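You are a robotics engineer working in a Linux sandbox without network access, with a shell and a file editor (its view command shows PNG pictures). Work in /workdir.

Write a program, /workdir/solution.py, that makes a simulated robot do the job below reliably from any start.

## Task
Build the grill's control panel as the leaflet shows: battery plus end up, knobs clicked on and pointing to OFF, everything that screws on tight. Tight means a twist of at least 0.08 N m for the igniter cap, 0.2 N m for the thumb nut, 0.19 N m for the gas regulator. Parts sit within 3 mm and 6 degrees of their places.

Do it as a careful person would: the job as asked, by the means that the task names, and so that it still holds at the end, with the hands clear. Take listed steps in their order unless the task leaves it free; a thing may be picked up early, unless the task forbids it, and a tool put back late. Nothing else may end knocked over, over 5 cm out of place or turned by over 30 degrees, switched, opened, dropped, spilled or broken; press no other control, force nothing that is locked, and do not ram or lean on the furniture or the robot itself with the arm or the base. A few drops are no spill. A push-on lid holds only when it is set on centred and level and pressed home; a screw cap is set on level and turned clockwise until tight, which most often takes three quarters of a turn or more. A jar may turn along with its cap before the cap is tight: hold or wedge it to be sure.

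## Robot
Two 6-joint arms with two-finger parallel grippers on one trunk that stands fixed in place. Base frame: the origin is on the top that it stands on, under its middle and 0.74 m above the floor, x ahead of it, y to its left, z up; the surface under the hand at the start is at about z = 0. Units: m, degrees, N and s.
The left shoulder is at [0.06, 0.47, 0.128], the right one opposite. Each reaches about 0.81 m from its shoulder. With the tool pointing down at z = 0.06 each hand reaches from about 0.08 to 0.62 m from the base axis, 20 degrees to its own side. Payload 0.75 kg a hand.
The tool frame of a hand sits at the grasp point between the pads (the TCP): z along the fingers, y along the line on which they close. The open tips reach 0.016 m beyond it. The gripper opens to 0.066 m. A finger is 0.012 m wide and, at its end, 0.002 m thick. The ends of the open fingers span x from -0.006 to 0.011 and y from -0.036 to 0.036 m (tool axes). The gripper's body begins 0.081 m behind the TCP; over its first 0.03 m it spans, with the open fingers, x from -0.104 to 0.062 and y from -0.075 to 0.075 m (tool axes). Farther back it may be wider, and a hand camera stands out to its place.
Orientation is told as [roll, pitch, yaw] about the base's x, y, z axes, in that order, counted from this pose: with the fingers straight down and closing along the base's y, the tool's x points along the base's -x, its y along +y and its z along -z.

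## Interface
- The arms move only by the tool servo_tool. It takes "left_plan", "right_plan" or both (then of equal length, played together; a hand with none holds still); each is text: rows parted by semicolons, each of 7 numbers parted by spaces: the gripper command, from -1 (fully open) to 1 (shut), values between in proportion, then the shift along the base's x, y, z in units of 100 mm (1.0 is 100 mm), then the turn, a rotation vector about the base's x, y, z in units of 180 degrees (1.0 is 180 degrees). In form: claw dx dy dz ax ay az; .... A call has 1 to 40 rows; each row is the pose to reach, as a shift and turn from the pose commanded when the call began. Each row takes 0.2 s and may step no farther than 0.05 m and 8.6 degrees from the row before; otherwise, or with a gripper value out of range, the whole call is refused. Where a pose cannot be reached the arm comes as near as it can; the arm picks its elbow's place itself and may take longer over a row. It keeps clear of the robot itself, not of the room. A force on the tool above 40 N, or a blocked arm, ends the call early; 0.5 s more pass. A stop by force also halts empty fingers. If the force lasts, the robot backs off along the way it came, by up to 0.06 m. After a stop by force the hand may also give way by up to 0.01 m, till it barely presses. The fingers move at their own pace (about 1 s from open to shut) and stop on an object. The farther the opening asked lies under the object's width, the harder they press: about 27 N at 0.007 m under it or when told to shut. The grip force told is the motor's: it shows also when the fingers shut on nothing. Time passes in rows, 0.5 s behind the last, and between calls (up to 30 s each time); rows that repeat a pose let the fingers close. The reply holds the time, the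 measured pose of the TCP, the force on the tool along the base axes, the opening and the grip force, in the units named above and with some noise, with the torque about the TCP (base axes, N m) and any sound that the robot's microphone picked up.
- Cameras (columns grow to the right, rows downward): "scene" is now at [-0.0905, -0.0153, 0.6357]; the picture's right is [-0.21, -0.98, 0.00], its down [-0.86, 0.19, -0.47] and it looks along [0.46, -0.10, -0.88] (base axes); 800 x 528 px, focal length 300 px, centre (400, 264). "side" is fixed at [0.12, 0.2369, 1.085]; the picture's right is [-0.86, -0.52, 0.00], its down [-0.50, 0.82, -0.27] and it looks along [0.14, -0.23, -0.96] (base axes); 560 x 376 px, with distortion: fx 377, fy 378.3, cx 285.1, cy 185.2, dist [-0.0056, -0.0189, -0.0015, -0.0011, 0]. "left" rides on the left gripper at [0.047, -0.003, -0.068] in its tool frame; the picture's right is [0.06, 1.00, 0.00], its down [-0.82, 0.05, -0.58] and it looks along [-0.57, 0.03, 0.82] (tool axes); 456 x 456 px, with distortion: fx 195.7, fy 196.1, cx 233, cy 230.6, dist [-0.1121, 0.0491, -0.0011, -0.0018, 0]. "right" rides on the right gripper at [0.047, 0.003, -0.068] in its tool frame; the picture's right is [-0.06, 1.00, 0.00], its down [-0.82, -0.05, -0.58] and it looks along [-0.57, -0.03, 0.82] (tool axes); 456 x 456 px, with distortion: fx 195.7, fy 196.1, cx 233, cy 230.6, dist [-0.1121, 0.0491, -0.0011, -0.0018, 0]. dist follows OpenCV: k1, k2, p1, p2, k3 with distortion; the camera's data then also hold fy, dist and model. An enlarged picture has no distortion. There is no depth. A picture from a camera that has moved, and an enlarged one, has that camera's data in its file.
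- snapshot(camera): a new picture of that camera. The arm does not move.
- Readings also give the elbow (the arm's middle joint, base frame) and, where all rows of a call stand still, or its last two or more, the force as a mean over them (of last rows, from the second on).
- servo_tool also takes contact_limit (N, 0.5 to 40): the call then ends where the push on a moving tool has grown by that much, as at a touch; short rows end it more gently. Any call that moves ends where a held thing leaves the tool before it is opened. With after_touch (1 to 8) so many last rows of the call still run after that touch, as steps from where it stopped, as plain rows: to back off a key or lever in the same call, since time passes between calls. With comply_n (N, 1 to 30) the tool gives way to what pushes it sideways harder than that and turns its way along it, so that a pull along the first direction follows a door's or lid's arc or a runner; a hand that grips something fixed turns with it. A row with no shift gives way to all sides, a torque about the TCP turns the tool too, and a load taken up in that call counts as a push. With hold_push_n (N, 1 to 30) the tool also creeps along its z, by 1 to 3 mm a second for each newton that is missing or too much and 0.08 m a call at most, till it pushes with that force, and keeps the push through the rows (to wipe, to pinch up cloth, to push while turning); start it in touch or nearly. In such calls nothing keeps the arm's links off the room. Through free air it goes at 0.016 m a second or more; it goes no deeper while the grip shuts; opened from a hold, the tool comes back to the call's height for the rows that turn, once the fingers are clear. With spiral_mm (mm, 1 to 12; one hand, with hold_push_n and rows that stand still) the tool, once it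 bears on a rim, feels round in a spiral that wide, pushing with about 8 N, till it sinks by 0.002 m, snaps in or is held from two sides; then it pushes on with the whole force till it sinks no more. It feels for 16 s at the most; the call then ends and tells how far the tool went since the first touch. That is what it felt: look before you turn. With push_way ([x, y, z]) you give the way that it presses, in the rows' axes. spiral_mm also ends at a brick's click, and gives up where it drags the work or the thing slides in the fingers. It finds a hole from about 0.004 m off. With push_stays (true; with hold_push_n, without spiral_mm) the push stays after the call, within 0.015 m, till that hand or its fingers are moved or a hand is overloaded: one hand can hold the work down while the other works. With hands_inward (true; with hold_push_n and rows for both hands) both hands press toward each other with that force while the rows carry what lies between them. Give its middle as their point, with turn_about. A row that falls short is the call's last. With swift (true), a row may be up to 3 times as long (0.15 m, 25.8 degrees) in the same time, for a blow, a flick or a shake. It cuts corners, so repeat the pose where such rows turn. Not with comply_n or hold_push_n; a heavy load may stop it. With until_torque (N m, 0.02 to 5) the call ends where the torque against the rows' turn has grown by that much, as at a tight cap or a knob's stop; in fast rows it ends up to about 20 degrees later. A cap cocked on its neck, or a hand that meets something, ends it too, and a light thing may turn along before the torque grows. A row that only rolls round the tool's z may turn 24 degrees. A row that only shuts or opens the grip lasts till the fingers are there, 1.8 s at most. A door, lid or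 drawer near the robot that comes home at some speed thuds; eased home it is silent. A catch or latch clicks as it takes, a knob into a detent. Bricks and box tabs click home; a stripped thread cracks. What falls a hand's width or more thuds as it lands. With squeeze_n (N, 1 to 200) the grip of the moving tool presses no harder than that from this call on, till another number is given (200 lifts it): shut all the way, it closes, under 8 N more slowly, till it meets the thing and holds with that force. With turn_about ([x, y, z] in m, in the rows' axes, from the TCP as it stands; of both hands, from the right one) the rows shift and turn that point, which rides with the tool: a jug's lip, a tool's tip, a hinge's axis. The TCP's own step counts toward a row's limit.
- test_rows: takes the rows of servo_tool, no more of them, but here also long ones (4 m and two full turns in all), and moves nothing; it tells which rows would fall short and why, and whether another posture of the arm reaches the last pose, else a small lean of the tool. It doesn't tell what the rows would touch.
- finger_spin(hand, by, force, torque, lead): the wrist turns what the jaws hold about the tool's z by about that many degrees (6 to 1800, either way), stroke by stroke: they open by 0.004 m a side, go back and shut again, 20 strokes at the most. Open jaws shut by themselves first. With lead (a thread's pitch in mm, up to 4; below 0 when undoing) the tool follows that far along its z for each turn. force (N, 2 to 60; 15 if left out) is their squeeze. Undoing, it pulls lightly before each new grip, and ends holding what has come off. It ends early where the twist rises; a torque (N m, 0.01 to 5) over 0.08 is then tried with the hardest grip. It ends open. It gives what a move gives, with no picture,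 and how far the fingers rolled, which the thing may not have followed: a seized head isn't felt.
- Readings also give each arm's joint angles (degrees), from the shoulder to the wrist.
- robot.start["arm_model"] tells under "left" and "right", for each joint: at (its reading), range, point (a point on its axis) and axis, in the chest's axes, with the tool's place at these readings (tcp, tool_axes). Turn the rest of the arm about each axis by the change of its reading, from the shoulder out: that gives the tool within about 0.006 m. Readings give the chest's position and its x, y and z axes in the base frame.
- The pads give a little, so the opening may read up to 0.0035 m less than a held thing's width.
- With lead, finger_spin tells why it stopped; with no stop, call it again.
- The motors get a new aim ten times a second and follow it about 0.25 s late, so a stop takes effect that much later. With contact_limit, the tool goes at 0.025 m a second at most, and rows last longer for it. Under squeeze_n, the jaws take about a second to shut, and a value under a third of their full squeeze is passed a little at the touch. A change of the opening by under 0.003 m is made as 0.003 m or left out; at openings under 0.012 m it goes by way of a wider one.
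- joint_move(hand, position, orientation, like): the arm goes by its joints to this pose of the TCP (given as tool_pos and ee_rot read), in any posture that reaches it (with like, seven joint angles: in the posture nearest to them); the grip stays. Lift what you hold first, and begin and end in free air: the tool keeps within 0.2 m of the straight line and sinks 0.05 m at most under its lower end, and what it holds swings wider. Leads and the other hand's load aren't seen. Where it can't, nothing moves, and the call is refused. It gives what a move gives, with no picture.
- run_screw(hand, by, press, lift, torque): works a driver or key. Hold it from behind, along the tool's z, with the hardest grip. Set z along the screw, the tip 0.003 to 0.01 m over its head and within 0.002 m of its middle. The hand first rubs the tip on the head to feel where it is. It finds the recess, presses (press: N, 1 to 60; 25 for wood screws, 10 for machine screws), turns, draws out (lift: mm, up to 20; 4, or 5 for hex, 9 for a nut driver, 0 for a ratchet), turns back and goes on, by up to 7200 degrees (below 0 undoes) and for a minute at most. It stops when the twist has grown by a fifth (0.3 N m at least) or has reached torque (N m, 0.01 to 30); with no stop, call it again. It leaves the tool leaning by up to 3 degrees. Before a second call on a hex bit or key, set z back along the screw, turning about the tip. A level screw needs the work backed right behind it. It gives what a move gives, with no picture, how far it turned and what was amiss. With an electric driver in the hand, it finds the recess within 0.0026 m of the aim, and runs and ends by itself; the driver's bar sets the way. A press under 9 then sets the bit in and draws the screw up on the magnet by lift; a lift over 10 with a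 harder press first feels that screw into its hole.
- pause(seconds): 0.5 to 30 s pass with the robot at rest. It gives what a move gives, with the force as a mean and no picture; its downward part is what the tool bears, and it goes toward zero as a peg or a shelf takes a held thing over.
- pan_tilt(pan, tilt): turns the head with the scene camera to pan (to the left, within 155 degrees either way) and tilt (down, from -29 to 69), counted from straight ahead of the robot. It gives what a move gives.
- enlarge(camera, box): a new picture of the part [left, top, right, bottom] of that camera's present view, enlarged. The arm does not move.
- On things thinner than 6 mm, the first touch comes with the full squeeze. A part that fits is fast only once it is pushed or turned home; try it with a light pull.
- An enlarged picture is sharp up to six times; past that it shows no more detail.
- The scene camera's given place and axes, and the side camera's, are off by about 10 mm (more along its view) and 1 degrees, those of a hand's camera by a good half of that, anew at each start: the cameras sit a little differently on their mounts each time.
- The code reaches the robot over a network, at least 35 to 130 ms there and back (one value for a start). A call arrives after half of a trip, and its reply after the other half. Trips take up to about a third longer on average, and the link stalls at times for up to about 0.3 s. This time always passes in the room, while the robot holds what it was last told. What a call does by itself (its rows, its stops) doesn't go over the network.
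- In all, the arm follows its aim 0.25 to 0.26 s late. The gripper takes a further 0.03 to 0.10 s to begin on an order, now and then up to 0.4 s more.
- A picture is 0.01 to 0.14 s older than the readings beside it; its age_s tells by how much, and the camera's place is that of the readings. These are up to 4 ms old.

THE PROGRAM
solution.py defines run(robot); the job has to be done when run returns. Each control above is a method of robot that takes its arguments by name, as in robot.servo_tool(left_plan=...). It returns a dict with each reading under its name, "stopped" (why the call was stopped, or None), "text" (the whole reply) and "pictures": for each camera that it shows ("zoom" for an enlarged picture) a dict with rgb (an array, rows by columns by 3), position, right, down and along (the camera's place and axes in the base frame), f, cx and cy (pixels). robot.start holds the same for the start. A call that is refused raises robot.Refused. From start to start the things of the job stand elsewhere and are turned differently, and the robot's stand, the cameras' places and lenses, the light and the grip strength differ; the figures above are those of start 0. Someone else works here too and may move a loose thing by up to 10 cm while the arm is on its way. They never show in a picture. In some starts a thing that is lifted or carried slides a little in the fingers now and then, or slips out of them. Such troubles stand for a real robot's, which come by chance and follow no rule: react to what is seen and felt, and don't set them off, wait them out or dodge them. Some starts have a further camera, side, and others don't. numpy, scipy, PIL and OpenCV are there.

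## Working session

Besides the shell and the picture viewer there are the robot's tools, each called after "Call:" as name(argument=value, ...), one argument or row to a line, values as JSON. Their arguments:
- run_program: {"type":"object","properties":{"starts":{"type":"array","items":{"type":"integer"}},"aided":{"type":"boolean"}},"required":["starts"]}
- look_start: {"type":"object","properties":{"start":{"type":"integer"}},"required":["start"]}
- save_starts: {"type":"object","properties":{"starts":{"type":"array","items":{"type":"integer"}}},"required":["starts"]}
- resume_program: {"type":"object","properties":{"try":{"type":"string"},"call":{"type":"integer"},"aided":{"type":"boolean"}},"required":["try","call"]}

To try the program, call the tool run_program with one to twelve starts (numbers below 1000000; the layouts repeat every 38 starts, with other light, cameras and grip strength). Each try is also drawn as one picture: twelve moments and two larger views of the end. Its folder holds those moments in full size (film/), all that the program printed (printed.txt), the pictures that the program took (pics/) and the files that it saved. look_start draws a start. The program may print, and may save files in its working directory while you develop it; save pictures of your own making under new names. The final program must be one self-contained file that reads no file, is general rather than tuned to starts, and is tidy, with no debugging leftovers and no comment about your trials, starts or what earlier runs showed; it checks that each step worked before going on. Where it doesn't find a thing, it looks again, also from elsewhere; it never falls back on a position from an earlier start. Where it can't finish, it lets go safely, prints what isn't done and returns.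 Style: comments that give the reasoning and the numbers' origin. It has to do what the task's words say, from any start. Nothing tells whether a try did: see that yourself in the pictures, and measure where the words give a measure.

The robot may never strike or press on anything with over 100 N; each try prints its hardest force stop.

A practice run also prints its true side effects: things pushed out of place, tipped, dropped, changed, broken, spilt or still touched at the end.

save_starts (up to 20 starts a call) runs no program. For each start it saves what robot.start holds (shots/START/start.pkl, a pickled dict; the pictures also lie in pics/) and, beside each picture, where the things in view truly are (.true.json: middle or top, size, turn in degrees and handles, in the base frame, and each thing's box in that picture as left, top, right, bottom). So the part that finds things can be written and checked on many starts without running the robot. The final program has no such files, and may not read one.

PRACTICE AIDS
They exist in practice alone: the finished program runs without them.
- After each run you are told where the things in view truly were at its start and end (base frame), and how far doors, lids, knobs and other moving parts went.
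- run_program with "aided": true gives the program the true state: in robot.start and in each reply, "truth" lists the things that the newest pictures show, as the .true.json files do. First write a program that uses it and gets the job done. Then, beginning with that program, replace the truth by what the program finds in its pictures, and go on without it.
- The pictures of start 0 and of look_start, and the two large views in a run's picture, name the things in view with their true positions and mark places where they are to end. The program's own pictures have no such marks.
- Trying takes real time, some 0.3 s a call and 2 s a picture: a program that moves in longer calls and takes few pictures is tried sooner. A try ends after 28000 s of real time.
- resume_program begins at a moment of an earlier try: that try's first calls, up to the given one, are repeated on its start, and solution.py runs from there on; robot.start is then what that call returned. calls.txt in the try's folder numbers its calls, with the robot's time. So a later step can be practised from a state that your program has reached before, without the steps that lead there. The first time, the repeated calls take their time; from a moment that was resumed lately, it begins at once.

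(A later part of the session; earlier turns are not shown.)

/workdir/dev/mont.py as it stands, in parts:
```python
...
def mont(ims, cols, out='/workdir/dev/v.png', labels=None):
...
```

```bash
cd /workdir && cat src/p3_arm.py; cat dev/vt.py dev/refit.py dev/build.py dev/allparts.py
```

```text
# ---------------------------------------------------------------------------------------------
# The arms
# ---------------------------------------------------------------------------------------------

# Link lengths and the forward set of the elbow, from the joints' places in robot.start["arm_model"].
UPPER_ARM, FOREARM, WRIST_TO_TCP, ELBOW_SET = 305.94, 300.0, 200.0, 11.31
FINGERS_DOWN = np.diag([-1.0, 1.0, -1.0])
OPEN = 66.0


def hand_pose(at, yaw, tilt=0.0):
    """The fingers pointing down, or tilted about the line on which they close."""
    return pose(at, euler("ZY", (yaw, tilt)) @ FINGERS_DOWN)


def camera_of(picture):
    u, _, v = np.linalg.svd(np.array([picture[key] for key in ("right", "down", "along")], float).T)
    return pose(1000 * np.asarray(picture["position"]), u @ v)


def enlarge(robot, name, lens, camera, points, border):
    """An enlarged picture that just holds the points, for a camera at the given pose."""
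    p = carry(inv(camera), points)
    flat = np.clip(p[:, :2] / np.maximum(p[:, 2:], 1.0), -1.6, 1.6)
    k1, k2 = lens.get("dist", (0.0, 0.0))[:2]
    r2 = np.square(flat).sum(1, keepdims=True)
    pixels = flat * (1 + k1 * r2 + k2 * r2 * r2) * lens["f"] + (lens["cx"], lens["cy"])
    size = np.array(lens["rgb"].shape[1::-1], float)
    low, high = np.clip(pixels.min(0), 0, size), np.clip(pixels.max(0), 0, size)
    half = size / 2 * np.clip(((high - low) / size).max() + border, 1 / 6, 1)
    middle = np.clip((low + high) / 2, half, size - half)
    box = [int(round(edge)) for edge in (*(middle - half), *(middle + half))]
    return robot.enlarge(camera=name, box=box)["pictures"]["zoom"]


class Arm:
    """One arm. It is steered in joint angles, since both of its faults are the joints':
    each lags behind its command by its friction, and each reads off by a fixed angle."""

    def __init__(self, robot, side):
        self.robot, self.side = robot, side
        start = robot.start
        self.shoulder = 1000 * (np.array(start["chest position"]) + start["arm_model"][side]["point"][1])
        # The waist meets the robot's body at 77 degrees inward and 65 outward (test_rows tells);
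        # at 11.3 the elbow is straight. The other limits are those of arm_model.
        inward = -1 if side == "left" else 1
        waist = sorted((76.5 * inward, -64.0 * inward))
        self.low = np.array([waist[0], -104, 15, -175, 12, -175], float)
        self.high = np.array([waist[1], 70, 178, 175, 126, 175], float)
        self.play = np.array([0.08, 0.6, 0.28, 0.05, 0.1, 0.12])   # how far friction lets each joint lag
        self.lag = np.zeros(6)                                      # command minus reading
        self.error = np.zeros(6)                                    # true angle minus reading
        self.claw = -1.0
        self.take(start)
        self.lens = start["pictures"][side]
        self.told_mount = inv(self.place(self.read)) @ camera_of(self.lens)
        self.mount = self.told_mount

    # Kinematics. Both work on one pose or on a stack of them.

    def place(self, q):
        q = np.asarray(q, float)
        fore = euler("ZY", np.stack([q[..., 0], q[..., 1] + q[..., 2]], -1))
        upper = euler("ZY", np.stack([q[..., 0], q[..., 1] + ELBOW_SET], -1))
        T = np.zeros(q.shape[:-1] + (4, 4))
        T[..., :3, :3], T[..., 3, 3] = fore @ euler("ZYZ", q[..., 3:]), 1
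        T[..., :3, 3] = (self.shoulder + UPPER_ARM * upper[..., 2] + FOREARM * fore[..., 2]
                         + WRIST_TO_TCP * T[..., :3, 2])
        return T

    def joints(self, T):
        """Joint angles for a tool pose; out of reach, the elbow comes out straight."""
        wrist = T[..., :3, 3] - WRIST_TO_TCP * T[..., :3, 2] - self.shoulder
        bend = np.arccos(np.clip(((wrist ** 2).sum(-1) - UPPER_ARM ** 2 - FOREARM ** 2)
                                 / (2 * UPPER_ARM * FOREARM), -1, 1))
        waist = np.arctan2(wrist[..., 1], wrist[..., 0])
        lean = (np.arctan2(np.hypot(wrist[..., 0], wrist[..., 1]), wrist[..., 2])
                - np.arctan2(FOREARM * np.sin(bend), UPPER_ARM + FOREARM * np.cos(bend)))
        R = np.swapaxes(euler("ZY", np.degrees(np.stack([waist, lean + bend], -1))), -1, -2) @ T[..., :3, :3]
        q = [waist, lean, bend, np.arctan2(R[..., 1, 2], R[..., 0, 2]),
             np.arccos(np.clip(R[..., 2, 2], -1, 1)), np.arctan2(R[..., 2, 1], -R[..., 2, 0])]
        return np.degrees(np.stack(q, -1)) + (0, -ELBOW_SET, ELBOW_SET, 0, 0, 0)

    def readings_for(self, T):
        return self.joints(T) - self.error

    @property
    def tool(self):
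        """Where the tool truly is, as far as is known."""
        return self.place(self.read + self.error)

    def take(self, reply):
        turn = euler("xyz", reply[self.side + "_ee_rot"]) @ FINGERS_DOWN
        self.read = self.joints(pose(1000 * np.array(reply[self.side + "_tool_pos"]), turn))
        self.width = 1000 * reply[self.side + "_width"]
        self.squeeze = reply[self.side + "_finger_force"]
        self.reply = reply

    def leeway(self, T):
        """The degrees left to the nearest joint limit, for one pose or a stack."""
        q = self.readings_for(T)
        return np.minimum(q - self.low, self.high - q).min(-1)

    def within_reach(self, T):
        """Pose T, leaning out about the TCP no more than the arm needs to reach it."""
        outward = unit((T[:3, 3] - self.shoulder) * (1, 1, 0))
        leaning = np.array([moved(T, np.r_[0, 0, 0, np.cross(outward, Z) * lean]) for lean in range(0, 41)])
        q = self.readings_for(leaning)
        return leaning[np.argmax((q[:, 2] > self.low[2] + 6) & (q[:, 4] < self.high[4] - 2))]

    # Motion

    def send(self, aims, **options):
        """Commands the tool through the aims, one to a row. False if the robot ended that early."""
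        for first in range(0, len(aims), 40):
            rows, before = aims[first:first + 40], self.place(self.read + self.lag)
            steps = [gap(before, aim) / np.repeat((100, 180), 3) for aim in rows]
            plan = ";".join(" ".join(f"{value:.5f}" for value in (self.claw, *step)) for step in steps)
            self.take(self.robot.servo_tool(**{self.side + "_plan": plan}, **options))
            self.lag = wrap(self.joints(rows[-1]) - self.read)
            if self.reply["stopped"] or any("out of reach" in key for key in self.reply):
                self.lag = np.zeros(6)
                return False
        return True

    def follow(self, path, stride=45.0, pressing=False, **options):
        """Runs along finely spaced joint readings, each command led by the joint's play."""
        lags = [np.clip(self.lag, -self.play, self.play)]
        for step in np.diff(np.vstack([self.read, path]), axis=0):
            lags.append(np.clip(lags[-1] + 4 * step, -self.play, self.play))
        aims = self.place(np.vstack([self.read + self.lag, path + np.array(lags[1:])]))
        moves = np.array([gap(a, b) for a, b in zip(aims, aims[1:])])
        # A row goes a stride or 8 degrees at most; the first and the last are short, so nothing jerks.
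        cost = np.r_[0, np.cumsum(np.maximum(np.linalg.norm(moves[:, :3], axis=1) / stride,
                                             np.linalg.norm(moves[:, 3:], axis=1) / 8.0))]
        total = cost[-1]
        marks = [*np.linspace(0.5, total - 0.5, int(total) + 1), total - 0.12] if total > 1 else [0.8 * total]
        rows = []
        for at in np.interp([*marks, total], cost, np.arange(len(cost))):
            index = min(int(at), len(moves) - 1)
            rows.append(moved(aims[index], moves[index] * (at - index)))
        done = self.send(rows, **options)
        if done and not pressing:
            self.lag = lags[-1]
        return done

    def line(self, A, B):
        step = gap(A, B)
        count = int(max(length(step[:3]) / 4, length(step[3:]) / 1.5)) + 1
        return self.readings_for(np.array([moved(A, step * (k + 1) / count) for k in range(count)]))

    def sweep(self, A, B):
        """The way by the joints, which keeps inside their limits, levelled where the reach allows."""
        start, goal = self.readings_for(A), self.readings_for(B)
        share = np.linspace(0, 1, int(np.abs(goal - start).max()) + 3)[1:]
        path = start + share[:, None] * (goal - start)
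        poses = self.place(path + self.error)
        poses[:, 2, 3] = A[2, 3] + share * (B[2, 3] - A[2, 3])
        return self.readings_for(poses) if self.leeway(poses).min() > 0 else path

    def run(self, path, **options):
        if not self.follow(path, **options):
            raise Setback(f"the {self.side} arm fell short: {self.reply['stopped'] or 'out of reach'}")

    def go(self, T, within=None, **options):
        """Moves in a straight line; with a tolerance, corrects until the readings agree."""
        self.run(self.line(self.tool, T), **options)
        for _ in range(4 if within else 0):
            miss = gap(self.tool, T)
            if length(miss[:2]) < within and abs(miss[2]) < 1.5 * within and length(miss[3:]) < within:
                break
            self.run(self.line(self.tool, T))

    def relax(self):
        """Takes the command back to where the arm is, so that it no longer presses."""
        self.follow(self.read[None])

    def grip(self, width, **options):
        self.claw, lag = float(np.clip(1 - 2 * width / OPEN, -1, 1)), self.lag
        self.send([self.place(self.read + lag)], **options)
        self.lag = lag

    # The hand's camera

    def look(self, points, border=0.1):
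        picture = enlarge(self.robot, self.side, self.lens, self.tool @ self.mount, points, border)
        read = self.joints(camera_of(picture) @ inv(self.told_mount))
        self.read = read
        return View(picture, self.tool @ self.mount)

    def fingers(self):
        """The fingers as something that hides what is behind them."""
        return fingers_shape(round(self.width)), self.tool, 1.5

    def find_camera(self):
        """Finds how the camera truly sits on the hand, from where the fingers show at three openings."""
        views, shapes = [], []
        for width in (33, 50, OPEN):
            self.grip(width)
            views.append(self.look(carry(self.tool, corners((-10, 15), (-45, 45), (-25, 16))), border=0.05))
            views[-1].camera = self.told_mount
            shapes.append(fingers_shape(self.width))
        fits = []
        for ahead in (0, -10, 10, -20, 20):
            T = locate(shapes[0], [pose(self.told_mount[:3, 2] * ahead)], views[0], 20, (8, 8, 8, 0.6, 0.6, 0.6)).T
            fits.append(fit(shapes, T, views, (8, 8, 8, 0.6, 0.6, 0.6), expected=pose()))
        best = max(fits, key=lambda each: each.support)
        if best.support < 0.7:
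            raise Setback(f"the {self.side} camera does not show its fingers clearly")
        self.mount = inv(best.T) @ self.told_mount


class Head:
    """The scene camera."""

    def __init__(self, robot):
        self.robot = robot
        self.lens = robot.start["pictures"]["scene"]
        self.told = camera_of(self.lens)
        self.mount = pose()         # the true pose of the camera within the one that is told

    def look(self, points, border=0.02):
        camera = self.told @ self.mount
        p = carry(inv(camera), points)
        if (np.abs(p[:, :2]) * self.lens["f"] > 0.92 * p[:, 2:] * (self.lens["cx"], self.lens["cy"])).any():
            x, y, z = np.mean(points, axis=0) - camera[:3, 3]
            self.robot.pan_tilt(pan=float(np.degrees(np.arctan2(y, x))),
                                tilt=float(min(np.degrees(np.arctan2(-z, np.hypot(x, y))), 68)))
            camera = camera_of(self.robot.snapshot(camera="scene")["pictures"]["scene"]) @ self.mount
        picture = enlarge(self.robot, "scene", self.lens, camera, points, border)
        self.told = camera_of(picture)
        return View(picture, self.told @ self.mount)
# dev helpers: load the source parts into one namespace
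import glob, pickle, sys, time, re
sys.path.insert(0,'/workdir/dev')
from mont import mont
for _f in sorted(glob.glob('/workdir/src/p*.py')):
    exec(compile(open(_f).read(),_f,'exec'))
np.set_printoptions(precision=2,suppress=True,linewidth=170)
def campose(p):
    R=np.array([p['right'],p['down'],p['along']],float).T; u,_,v=np.linalg.svd(R)
    return pose(np.array(p['position'])*1000,u@v)
def draw(view,items,others=(),scale=1,img=None):
    im=cv2.resize(view.rgb[...,::-1],None,fx=scale,fy=scale,interpolation=cv2.INTER_CUBIC) if img is None else img
    im=np.ascontiguousarray(im)
    for shape,T in items:
        p,t,_=view.outline(shape,T,others)
        if not len(p): continue
        px,n=view.across(T,p,t); off,cl=view.find_edges(px,n,2)
        for a,o,c in zip(px,off,cl):
            a=(a+.5)*scale-.5
            cv2.circle(im,(int(a[0]*16),int(a[1]*16)),14,(0,255,0) if abs(o)<1.6 and c>.25 else (255,0,255),-1,cv2.LINE_AA,4)
    return im
def bundle(make,P,views,poses,spread,reaches,free=None,sig=1.0,verbose=True,others=None):
    names=list(free or P); P=dict(P); P0=dict(P); poses=list(poses); exp=list(poses); K=len(names)
    for reach in reaches:
        cache={}
        def get(key):
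            if key not in cache:
                mk=(lambda Q:make(Q)) if key is None else (lambda Q:make(Q,key))
                S=mk(P); Sd=[]
                for n in names:
                    for e in (0.004,-0.004):
                        s=mk({**P,n:P[n]+e})
                        if len(s.edges)==len(S.edges) and len(s.walls)==len(S.walls): break
                    else: s=S; print('bad',n)
                    Sd.append((s,e))
                cache[key]=S,Sd
            return cache[key]
        blocks=[]
        for i,(vs,T) in enumerate(zip(views,poses)):
            for v in vs:
                S,Sd=get(getattr(v,'key',None))
                p,t,idx=v.outline(S,T,others[i] if others else ())
                if len(p)<5: continue
                px,nr=v.across(T,p,t); off,cl=v.find_edges(px,nr,reach)
                w=carry(T,p); q=carry(inv(v.camera),w)
                pull=np.c_[nr,-(nr*q[:,:2]).sum(1)/q[:,2]]*v.f/q[:,2:]@v.camera[:3,:3].T
                eye=carry(inv(T),v.camera[:3,3])
                Jp=np.array([(np.clip((s.outline(eye)[0][idx]-p)/e,-5,5)@T[:3,:3].T*pull).sum(1) for s,e in Sd]).T.reshape(len(p),K)
                blocks.append((i,np.c_[Jp,pull,np.radians(np.cross(w-T[:3,3],pull))],off,cl))
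        N=K+6*len(poses); step=np.zeros(N)
        pri=np.r_[np.full(K,1/sig**2),np.tile(1/np.square(np.array(spread,float)),len(poses))]
        drift=np.r_[[P[n]-P0[n] for n in names],np.concatenate([gap(a,b) for a,b in zip(exp,poses)])]
        for scale in np.geomspace(reach,max(reach/4,.8),5):
            H=np.diag(pri); g=-pri*drift; sup=[]
            for i,J,off,cl in blocks:
                ix=np.r_[np.arange(K),K+6*i+np.arange(6)]; r=off-J@step[ix]
                w=cl/(1+(r/scale)**2)**2/4
                H[np.ix_(ix,ix)]+=J.T@(J*w[:,None]); g[ix]+=J.T@(w*off); sup.append(np.mean(np.minimum(2*cl,1)*(abs(r)<1.6)))
            step=np.linalg.solve(H,g)
        for k,n in enumerate(names): P[n]+=step[k]
        poses=[moved(T,step[K+6*i:K+6*i+6]) for i,T in enumerate(poses)]
    sd=np.sqrt(np.diag(np.linalg.inv(H)))[:K]
    if verbose: print(', '.join(f"{n}={P[n]:.2f}"+(f"(±{s:.1f})" if s>.15 else '') for n,s in zip(names,sd))); print('support',np.round(sup,2))
    return P,poses
# refit the two-decimal literals of a shape function in src/p2_things.py
exec(open('/workdir/dev/vt.py').read())
SRC='/workdir/src/p2_things.py'; NUM=re.compile(r'(?<![\w.])\d+\.\d\d+(?![\d])')
def source(name):
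    t=open(SRC).read(); i=t.index(f'def {name}_shape'); j=t.find('\n\n\n',i); return t[i:j if j>0 else None]
def maker(name):
    t=source(name); P={k:float(k) for k in NUM.findall(t)}; ns=dict(globals())
    exec(NUM.sub(lambda m:f"P['{m[0]}']",t).replace('_shape()','_shape(P)'),ns)
    return ns[name+'_shape'],P
def write(name,P):
    t=source(name); new={}
    for k,v in P.items():
        s=f'{abs(v):.2f}'
        while s in new.values(): v=abs(v)+.01; s=f'{v:.2f}'
        new[k]=s
    a=open(SRC).read(); open(SRC,'w').write(a.replace(t,NUM.sub(lambda m:new[m[0]],t)))
class Fake:
    def __init__(s,st): s.start=pickle.load(open(f'/workdir/shots/{st}/start.pkl','rb'))
# usage: build.py [experiment.py]  -> solution.py
import sys,glob
src=''.join(open(f).read() for f in sorted(glob.glob('/workdir/src/p*.py')))
for f in sys.argv[1:]: src+='\n\n'+open(f).read()
open('/workdir/solution.py','w').write(src); compile(src,'solution.py','exec'); print(len(src.splitlines()),'lines')
import pickle, json, numpy as np, glob
def things(s):
    th={}
    for f in glob.glob(f'/workdir/shots/{s}/pics/*.true.json'):
        for t in json.load(open(f))['things']:
            th[(t['name'],tuple(t['centre']))]=t
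    return list(th.values())
```

View /workdir/start0/pics/000_scene.png

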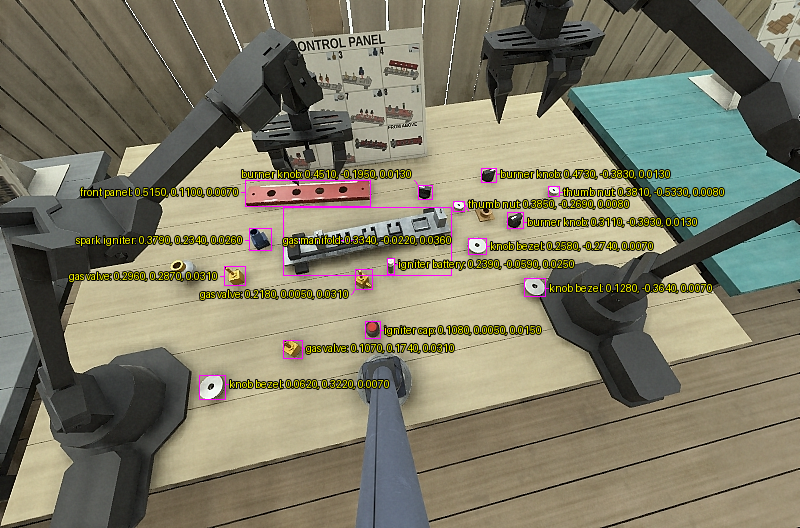

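View /workdir/start0/pics/000_side.png

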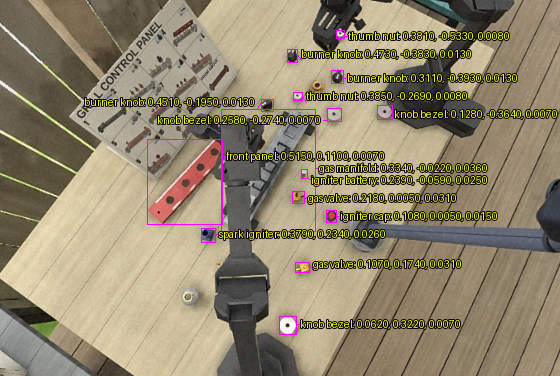

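```bash
cd /workdir && cat dev/e_cal.py dev/geo_roll.py dev/mont.py dev/showd.py; ls runs; ls shots/0 shots/0/pics; python3 -c "
import json
d=json.load(open('shots/0/pics/000_scene.true.json'));print(d.keys());print(d['things'][:3])"
```

```text
import pickle
def down(at,yaw=0,tilt=0,side=0): return pose(at,euler('ZYX',[yaw,tilt,side])@FINGERS_DOWN)
def run(robot):
    arms=[Arm(robot,s) for s in('left','right')]; pics=[]; log=[]; rng=np.random.default_rng(1)
    tr=robot.start['truth']; m=[t for t in tr if t['name']=='gas manifold'][0]
    M=pose((m['centre'][0]*1000,m['centre'][1]*1000,0),(0,0,m['yaw']))
    corners=carry(M,list(itertools.product((-205,205),(-55,55),(0,70))))
    def keep(a,v,tag): pics.append(dict(tag=tag,side=a.side,view=dict(rgb=v.rgb,f=v.f,cx=v.centre[0]+.5,cy=v.centre[1]+.5),read=a.read.copy(),lag=a.lag.copy(),mount=a.told_mount,width=a.width))
    for a in arms: a.follow(a.sweep_to(down((300,a.shoulder[1]*.9,220))))
    for a in arms:
        s=np.sign(a.shoulder[1])
        for w in (33,50,66):
            a.grip(w); keep(a,a.look(carry(a.tool,[(15,-45,16),(15,45,16),(-10,45,-25),(-10,-45,-25)]),.05),f'fing{w}')
        n=0; home=a.tool
        poses=[]
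        while len(poses)<16:
            at=np.array([rng.uniform(80,450),s*rng.uniform(-30,450),rng.uniform(110,200)])
            T=down(at,rng.uniform(-180,180),rng.uniform(-35,35),rng.uniform(-10,10)); q=a.joints(T)
            if not((q>a.low+2)&(q<a.high-2)).all() or np.hypot(*(at-a.shoulder)[:2])<220: continue
            if carry(T,(-104,0,-81))[2]<110 or carry(T,(70,0,-70))[2]<110: continue
            p=carry(inv(T@a.mount),carry(M,[(x,0,30) for x in range(-200,201,40)]))
            if ((p[:,2]>60)&(abs(p[:,0]/p[:,2])<1)&(p[:,1]/p[:,2]>-1)&(p[:,1]/p[:,2]<.1)).sum()<7: continue
            poses.append(T)
        poses.sort(key=lambda T:a.joints(T)[5])
        for k,T in enumerate(poses):
            a.follow(a.sweep_to(T)); log.append(('sweep',a.side,a.readings_for(T)-a.read,gap(a.tool,T)))
            keep(a,a.look(corners,.05),f'man{k}')
        T0=down((310,s*40,130),-s*20); a.follow(a.sweep_to(T0))
        for k in range(10):
            T=shifted(T0,rng.normal(size=3)*3)
            for it in range(4):
                b=a.read.copy(); want=a.readings_for(T)-b; l0=a.lag.copy(); a.go(T); log.append(('small',a.side,it,want,a.read-b,l0,gap(a.tool,T)))
        if s>0:
            robot.pan_tilt(pan=20,tilt=42)
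            for yaw,tilt in((0,0),(110,0),(-70,0),(20,40)):
                T=down((300,150,170),yaw,tilt); a.follow(a.sweep_to(T))
                sc=robot.snapshot(camera='scene')['pictures']['scene']
                z=enlarge(robot,'scene',sc,camera_of(sc),carry(T,list(itertools.product((-110,80),(-80,80),(20,-200)))),0)
                pics.append(dict(tag=f'hand{yaw}',view=z,tool=a.tool))
        a.follow(a.sweep_to(home))
    pickle.dump((pics,log,M),open('data.pkl','wb'))
exec(open('/workdir/dev/geo_man.py').read().split("\n#MAIN")[0])
from scipy.optimize import least_squares
P,_=pickle.load(open('/workdir/dev/man.pkl','rb')); S=man(P)
def tool(r,h): return pose(np.array(r[h+'_tool_pos'])*1000,Rotation.from_euler('xyz',r[h+'_ee_rot'],degrees=True).as_matrix()@np.diag([-1.,1,-1]))
def findman(S,T0,vs,others=()):
    v=vs[0]; best=None
    for dz in (-16,-6,4,14):
        Tz=shifted(T0,(0,0,dz))
        sc,sh=search(S,Tz,v,45,2,others); c=v.size/2
        Rr=pose(turn=swing(v.ray(c),v.ray(c+sh))); e=pose(v.camera[:3,3])
        f=fit(S,e@Rr@inv(e)@Tz,[v],[8,8,8,3,3,3],others,reaches=(10,8,6,4,3,2))
        if best is None or f.support>best.support: best=f
    return fit(S,best.T,vs,[8,8,8,3,3,3],others,reaches=(5,4,3,2,2))
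#MAIN
if True:
  out={}
  for st in (38,1,2):
    pics,log=pickle.load(open(f'/workdir/runs/006_start{st}/data.pkl','rb')); d={p['tag']:p for p in pics}
    m=[t for t in pics[0]['r']['truth'] if t['name']=='gas manifold'][0]
    T0=pose((m['centre'][0]*1000,m['centre'][1]*1000,0),(0,0,m['yaw']))
    for h in('left','right'):
        Ns=[inv(tool(p['r'],h))@campose(p) for p in pics if p['cam']==h]
        N=moved(Ns[0],np.mean([gap(Ns[0],n) for n in Ns],0)); print(st,h,'N',N[:3,3],turn_of(N))
        Fs=[];Ys=[];sup=[]
        for k in range(7):
            vs=[View(d[f'{h}{c}{k}'],campose(d[f'{h}{c}{k}'])) for c in 'RS']
            f=findman(S,T0,vs); sup.append(f.support)
            Fs.append(vs[0].camera@inv(N)); Ys.append(inv(vs[0].camera)@f.T)
        def res(x):
            Xm=moved(N,x[:6]); M=moved(T0,x[6:]); 
            return np.r_[np.concatenate([gap(M@inv(Y)@inv(Xm),F)*[1,1,1,3,3,3] for F,Y in zip(Fs,Ys)]),x[:6]*[.01,.01,.1,.01,.01,1]]
        r=least_squares(res,np.zeros(12),loss='soft_l1',f_scale=.3)
        print('  sup',np.round(sup,2),'X',r.x[:6],'E',r.x[6:]); print(r.fun[:42].reshape(7,6).T)
        out[st,h]=(N,r.x[:6])
  pickle.dump(out,open('/workdir/dev/roll.pkl','wb'))
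import sys, cv2, numpy as np
def mont(ims, cols, out='/workdir/dev/v.png', labels=None):
    h=max(i.shape[0] for i in ims); w=max(i.shape[1] for i in ims)
    rows=(len(ims)+cols-1)//cols
    M=np.zeros((rows*h,cols*w,3),np.uint8)
    for k,i in enumerate(ims):
        i=np.ascontiguousarray(i).copy()
        if labels: cv2.putText(i,str(labels[k]),(3,13),0,0.45,(255,0,255),1)
        M[k//cols*h:k//cols*h+i.shape[0],k%cols*w:k%cols*w+i.shape[1]]=i
    cv2.imwrite(out,M)
if __name__=='__main__':
    f=sys.argv[2:]; mont([cv2.imread(x) for x in f],int(sys.argv[1]),labels=[x.split('/')[-1][:-4] for x in f])
import sys,pickle,re
sys.path.insert(0,'/workdir/dev')
from mont import mont
pics,log=pickle.load(open(sys.argv[1]+'/data.pkl','rb'))
sel=[p for p in pics if re.fullmatch(sys.argv[2],p['tag'])]
mont([p['rgb'][...,::-1] for p in sel],int(sys.argv[3]),labels=[p['tag'] for p in sel])
002_start0
004_start0
005_start38
006_start1
006_start2
006_start38
007_start0
008_start0
009_start6
010_start0
010_start1
010_start2
010_start3
011_start2
011_start3
012_start2
012_start3
013_start0
shots/0:
pics
start.pkl

shots/0/pics:
000_left.json
000_left.png
000_left.true.json
000_right.json
000_right.png
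000_right.true.json
000_scene.json
000_scene.png
000_scene.true.json
000_side.json
000_side.png
000_side.true.json
dict_keys(['time_s', 'things'])
[{'name': 'gas manifold', 'centre': [0.334, -0.022, 0.036], 'size': [0.4, 0.11, 0.071], 'yaw': -88.0, 'tilt': 0, 'foot_top_z': [0.0, 0.071], 'box': [283, 207, 451, 275]}, {'name': 'gas valve', 'centre': [0.107, 0.174, 0.031], 'size': [0.024, 0.036, 0.062], 'yaw': -41.0, 'tilt': 0, 'foot_top_z': [0.0, 0.062], 'box': [283, 340, 302, 358]}, {'name': 'knob bezel', 'centre': [0.062, 0.322, 0.007], 'size': [0.043, 0.043, 0.014], 'yaw': -112.0, 'tilt': 0, 'foot_top_z': [0.0, 0.014], 'box': [199, 375, 225, 399]}]
```

```bash
cd /workdir && python3 -c "
import pickle
pics,log=pickle.load(open('runs/005_start38/data.pkl','rb'))
print([(p['tag'],p['rgb'].shape) for p in pics])"; cat dev/t10.py; cat dev/geo_cal2.py
```

```text
[('reg0s', (456, 456, 3)), ('reg0', (456, 456, 3)), ('reg1s', (456, 456, 3)), ('reg1', (456, 456, 3)), ('reg2s', (456, 456, 3)), ('reg2', (456, 456, 3)), ('reg3s', (456, 456, 3)), ('reg3', (456, 456, 3)), ('reg4s', (456, 456, 3)), ('reg4', (456, 456, 3)), ('valve0s', (456, 456, 3)), ('valve0', (456, 456, 3)), ('valve1s', (456, 456, 3)), ('valve1', (456, 456, 3)), ('valve2s', (456, 456, 3)), ('valve2', (456, 456, 3)), ('valve3s', (456, 456, 3)), ('valve3', (456, 456, 3)), ('valve4s', (456, 456, 3)), ('valve4', (456, 456, 3)), ('igniter0s', (456, 456, 3)), ('igniter0', (456, 456, 3)), ('igniter1s', (456, 456, 3)), ('igniter1', (456, 456, 3)), ('igniter2s', (456, 456, 3)), ('igniter2', (456, 456, 3)), ('igniter3s', (456, 456, 3)), ('igniter3', (456, 456, 3)), ('igniter4s', (456, 456, 3)), ('igniter4', (456, 456, 3)), ('valveb0s', (456, 456, 3)), ('valveb0', (456, 456, 3)), ('valveb1s', (456, 456, 3)), ('valveb1', (456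, 456, 3)), ('valveb2s', (456, 456, 3)), ('valveb2', (456, 456, 3)), ('valveb3s', (456, 456, 3)), ('valveb3', (456, 456, 3)), ('valveb4s', (456, 456, 3)), ('valveb4', (456, 456, 3)), ('battery0s', (456, 456, 3)), ('battery0', (456, 456, 3)), ('battery1s', (456, 456, 3)), ('battery1', (456, 456, 3)), ('battery2s', (456, 456, 3)), ('battery2', (456, 456, 3)), ('battery3s', (456, 456, 3)), ('battery3', (456, 456, 3)), ('battery4s', (456, 456, 3)), ('battery4', (456, 456, 3)), ('cap0s', (456, 456, 3)), ('cap0', (456, 456, 3)), ('cap1s', (456, 456, 3)), ('cap1', (456, 456, 3)), ('cap2s', (456, 456, 3)), ('cap2', (456, 456, 3)), ('cap3s', (456, 456, 3)), ('cap3', (456, 456, 3)), ('cap4s', (456, 456, 3)), ('cap4', (456, 456, 3)), ('bezel0s', (456, 456, 3)), ('bezel0', (456, 456, 3)), ('bezel1s', (456, 456, 3)), ('bezel1', (456, 456, 3)), ('bezel2s', (456, 456, 3)), ('bezel2', (456, 456, 3)), ('bezel3s', (456, 456, 3)), ('bezel3', (456, 456, 3)), ('bezel4s', (456, 456, 3)), ('bezel4', (456, 456, 3)), ('knob0s', (456, 456, 3)), ('knob0', (456, 456, 3)), ('knob1s', (456, 456, 3)), ('knob1', (456, 456, 3)), ('knob2s', (456, 456, 3)), ('knob2', (456, 456, 3)), ('knob3s', (456, 456, 3)), ('knob3', (456, 456, 3)), ('knob4s', (456, 456, 3)), ('knob4', (456, 456, 3)), ('nut0s', (456, 456, 3)), ('nut0', (456, 456, 3)), ('nut1s', (456, 456, 3)), ('nut1', (456, 456, 3)), ('nut2s', (456, 456, 3)), ('nut2', (456, 456, 3)), ('nut3s', (456, 456, 3)), ('nut3', (456, 456, 3)), ('nut4s', (456, 456, 3)), ('nut4', (456, 456, 3)), ('stand0s', (456, 456, 3)), ('stand0', (456, 456, 3)), ('stand1s', (456, 456, 3)), ('stand1', (456, 456, 3)), ('stand2s', (456, 456, 3)), ('stand2', (456, 456, 3)), ('stand3s', (456, 456, 3)), ('stand3', (456, 456, 3)), ('stand4s', (456, 456, 3)), ('stand4', (456, 456, 3)),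 ('man0.14_0s', (456, 456, 3)), ('man0.14_0', (456, 456, 3)), ('man0.14_1s', (456, 456, 3)), ('man0.14_1', (456, 456, 3)), ('man0.14_2s', (456, 456, 3)), ('man0.14_2', (456, 456, 3)), ('man0.14_3s', (456, 456, 3)), ('man0.14_3', (456, 456, 3)), ('man0.08_0s', (456, 456, 3)), ('man0.08_0', (456, 456, 3)), ('man0.08_1s', (456, 456, 3)), ('man0.08_1', (456, 456, 3)), ('man0.08_2s', (456, 456, 3)), ('man0.08_2', (456, 456, 3)), ('man0.08_3s', (456, 456, 3)), ('man0.08_3', (456, 456, 3)), ('man0.02_0s', (456, 456, 3)), ('man0.02_0', (456, 456, 3)), ('man0.02_1s', (456, 456, 3)), ('man0.02_1', (456, 456, 3)), ('man0.02_2s', (456, 456, 3)), ('man0.02_2', (456, 456, 3)), ('man0.02_3s', (456, 456, 3)), ('man0.02_3', (456, 456, 3)), ('man-0.04_0s', (456, 456, 3)), ('man-0.04_0', (456, 456, 3)), ('man-0.04_1s', (456, 456, 3)), ('man-0.04_1', (456, 456, 3)), ('man-0.04_2s', (456, 456, 3)), ('man-0.04_2', (456, 456, 3)), ('man-0.04_3s', (456, 456, 3)), ('man-0.04_3', (456, 456, 3)), ('man-0.1_0s', (456, 456, 3)), ('man-0.1_0', (456, 456, 3)), ('man-0.1_1s', (456, 456, 3)), ('man-0.1_1', (456, 456, 3)), ('man-0.1_2s', (456, 456, 3)), ('man-0.1_2', (456, 456, 3)), ('man-0.1_3s', (456, 456, 3)), ('man-0.1_3', (456, 456, 3)), ('man-0.17_0s', (456, 456, 3)), ('man-0.17_0', (456, 456, 3)), ('man-0.17_1s', (456, 456, 3)), ('man-0.17_1', (456, 456, 3)), ('man-0.17_2s', (456, 456, 3)), ('man-0.17_2', (456, 456, 3)), ('man-0.17_3s', (456, 456, 3)), ('man-0.17_3', (456, 456, 3)), ('sman300', (528, 800, 3)), ('sman340', (528, 800, 3)), ('sman380', (528, 800, 3)), ('sman420', (528, 800, 3)), ('span', (528, 800, 3))]
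exec(open('/workdir/dev/refit.py').read())
D=pickle.load(open('/workdir/dev/cal.pkl','rb')); mk,P=maker('manifold'); views=[];poses=[]
for (st,s),(N,obs,M) in D.items():
    a=Arm(Fake(st),s)
    for p,Y_,sup,info,T in sorted(obs,key=lambda o:-o[2])[:4]:
        v=View(p['view'],a.place(p['read'])@N); views.append([v]); poses.append(T)
oth=[[(fingers_shape(66),v[0].camera@inv(N),2)] for v in views]
P,poses=bundle(mk,P,views,poses,[20,20,20,5,5,5],(4,3,2,2),sig=1.5,others=oth)
mont([draw(views[i][0],[(mk(P),poses[i])],scale=1.5) for i in (0,9,20)],3)
pickle.dump(P,open('/workdir/dev/P.pkl','wb'))
exec(open('/workdir/dev/geo_cal.py').read().split("\n#MAIN")[0])
D=pickle.load(open('/workdir/dev/cal.pkl','rb'))
def grav(a,q):
    # lever arms of the hand about each joint (m), for a weight at 100 mm behind the TCP
    f=lambda q:carry(a.place(q),(0,0,-100))[2]
    return -np.array([(f(q+d)-f(q))/.01*57.3/1000 for d in np.eye(6)*.01])
for mode in('off','off+mount','off+sag','off+sag+mount','off+sag+mount+back'):
  allr=[]
  for st in range(4):
    arms={s:Arm(Fake(st),s) for s in('left','right')}; M=D[st,'left'][2]
    O={s:[(o,grav(arms[s],o[0]['read'])) for o in D[st,s][1] if o[2]>.66] for s in arms}
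    def res(x):
        Mx=moved(M,np.r_[x[0],x[1],0,0,0,x[2]]); r=[]
        for i,s in enumerate(arms):
            y=x[3+24*i:27+24*i]; N=moved(D[st,s][0],y[6:12]*('mount' in mode))
            for (p,Y,sup,info,_),g in O[s]:
                C=arms[s].place(p['read']+y[:6]+y[12:18]*g*('sag' in mode)+y[18:24]*np.sign(p['lag'])*('back' in mode))@N
                Mo=C@Y; c=carry(inv(Mx),C[:3,3]); c=pose((np.clip(c[0],-150,150),0,30))
                r.append(gap(Mx@c,Mo@c)*[1,1,1,3,3,3])
            r.append(y[:6]/30); r.append(y[6:12]*[.5,.5,.5,1,1,1]); r.append(y[12:18]/30); r.append(y[18:]/3)
        return np.concatenate(r+[x[:3]*[1,1,2]])
    r=least_squares(res,np.zeros(51),loss='soft_l1',f_scale=1); x=r.x; k=0
    for i,s in enumerate(arms):
        n=len(O[s]); rr=r.fun[k:k+6*n].reshape(n,6)/[1,1,1,3,3,3]; k+=6*n+24; allr.append(rr); y=x[3+24*i:27+24*i]
        if mode in('off','off+sag+mount+back'): print(st,s,n,'off',y[:6],*(('mount',y[6:12],'\n      sag',y[12:18],'back',y[18:]) if 'back' in mode else ()),'rms',rr.std(0))
  print(mode,'median abs',np.median(abs(np.vstack(allr)),0),'rms',np.vstack(allr).std(0))
```

```bash
cd /workdir && python3 - <<'E'
import pickle,sys,cv2
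sys.path.insert(0,'dev')
from mont import mont
pics,log=pickle.load(open('runs/005_start38/data.pkl','rb'))
d={p['tag']:p for p in pics}
tags=[n+k for n in ('reg','valve','igniter','battery','cap','bezel','knob','nut','stand') for k in ('1s','3s')]+['man0.02_1s','man-0.17_1s']
mont([cv2.resize(d[t]['rgb'][...,::-1],(300,300),interpolation=cv2.INTER_AREA) for t in tags],5,labels=tags)
E
```

```text
(no output)
```

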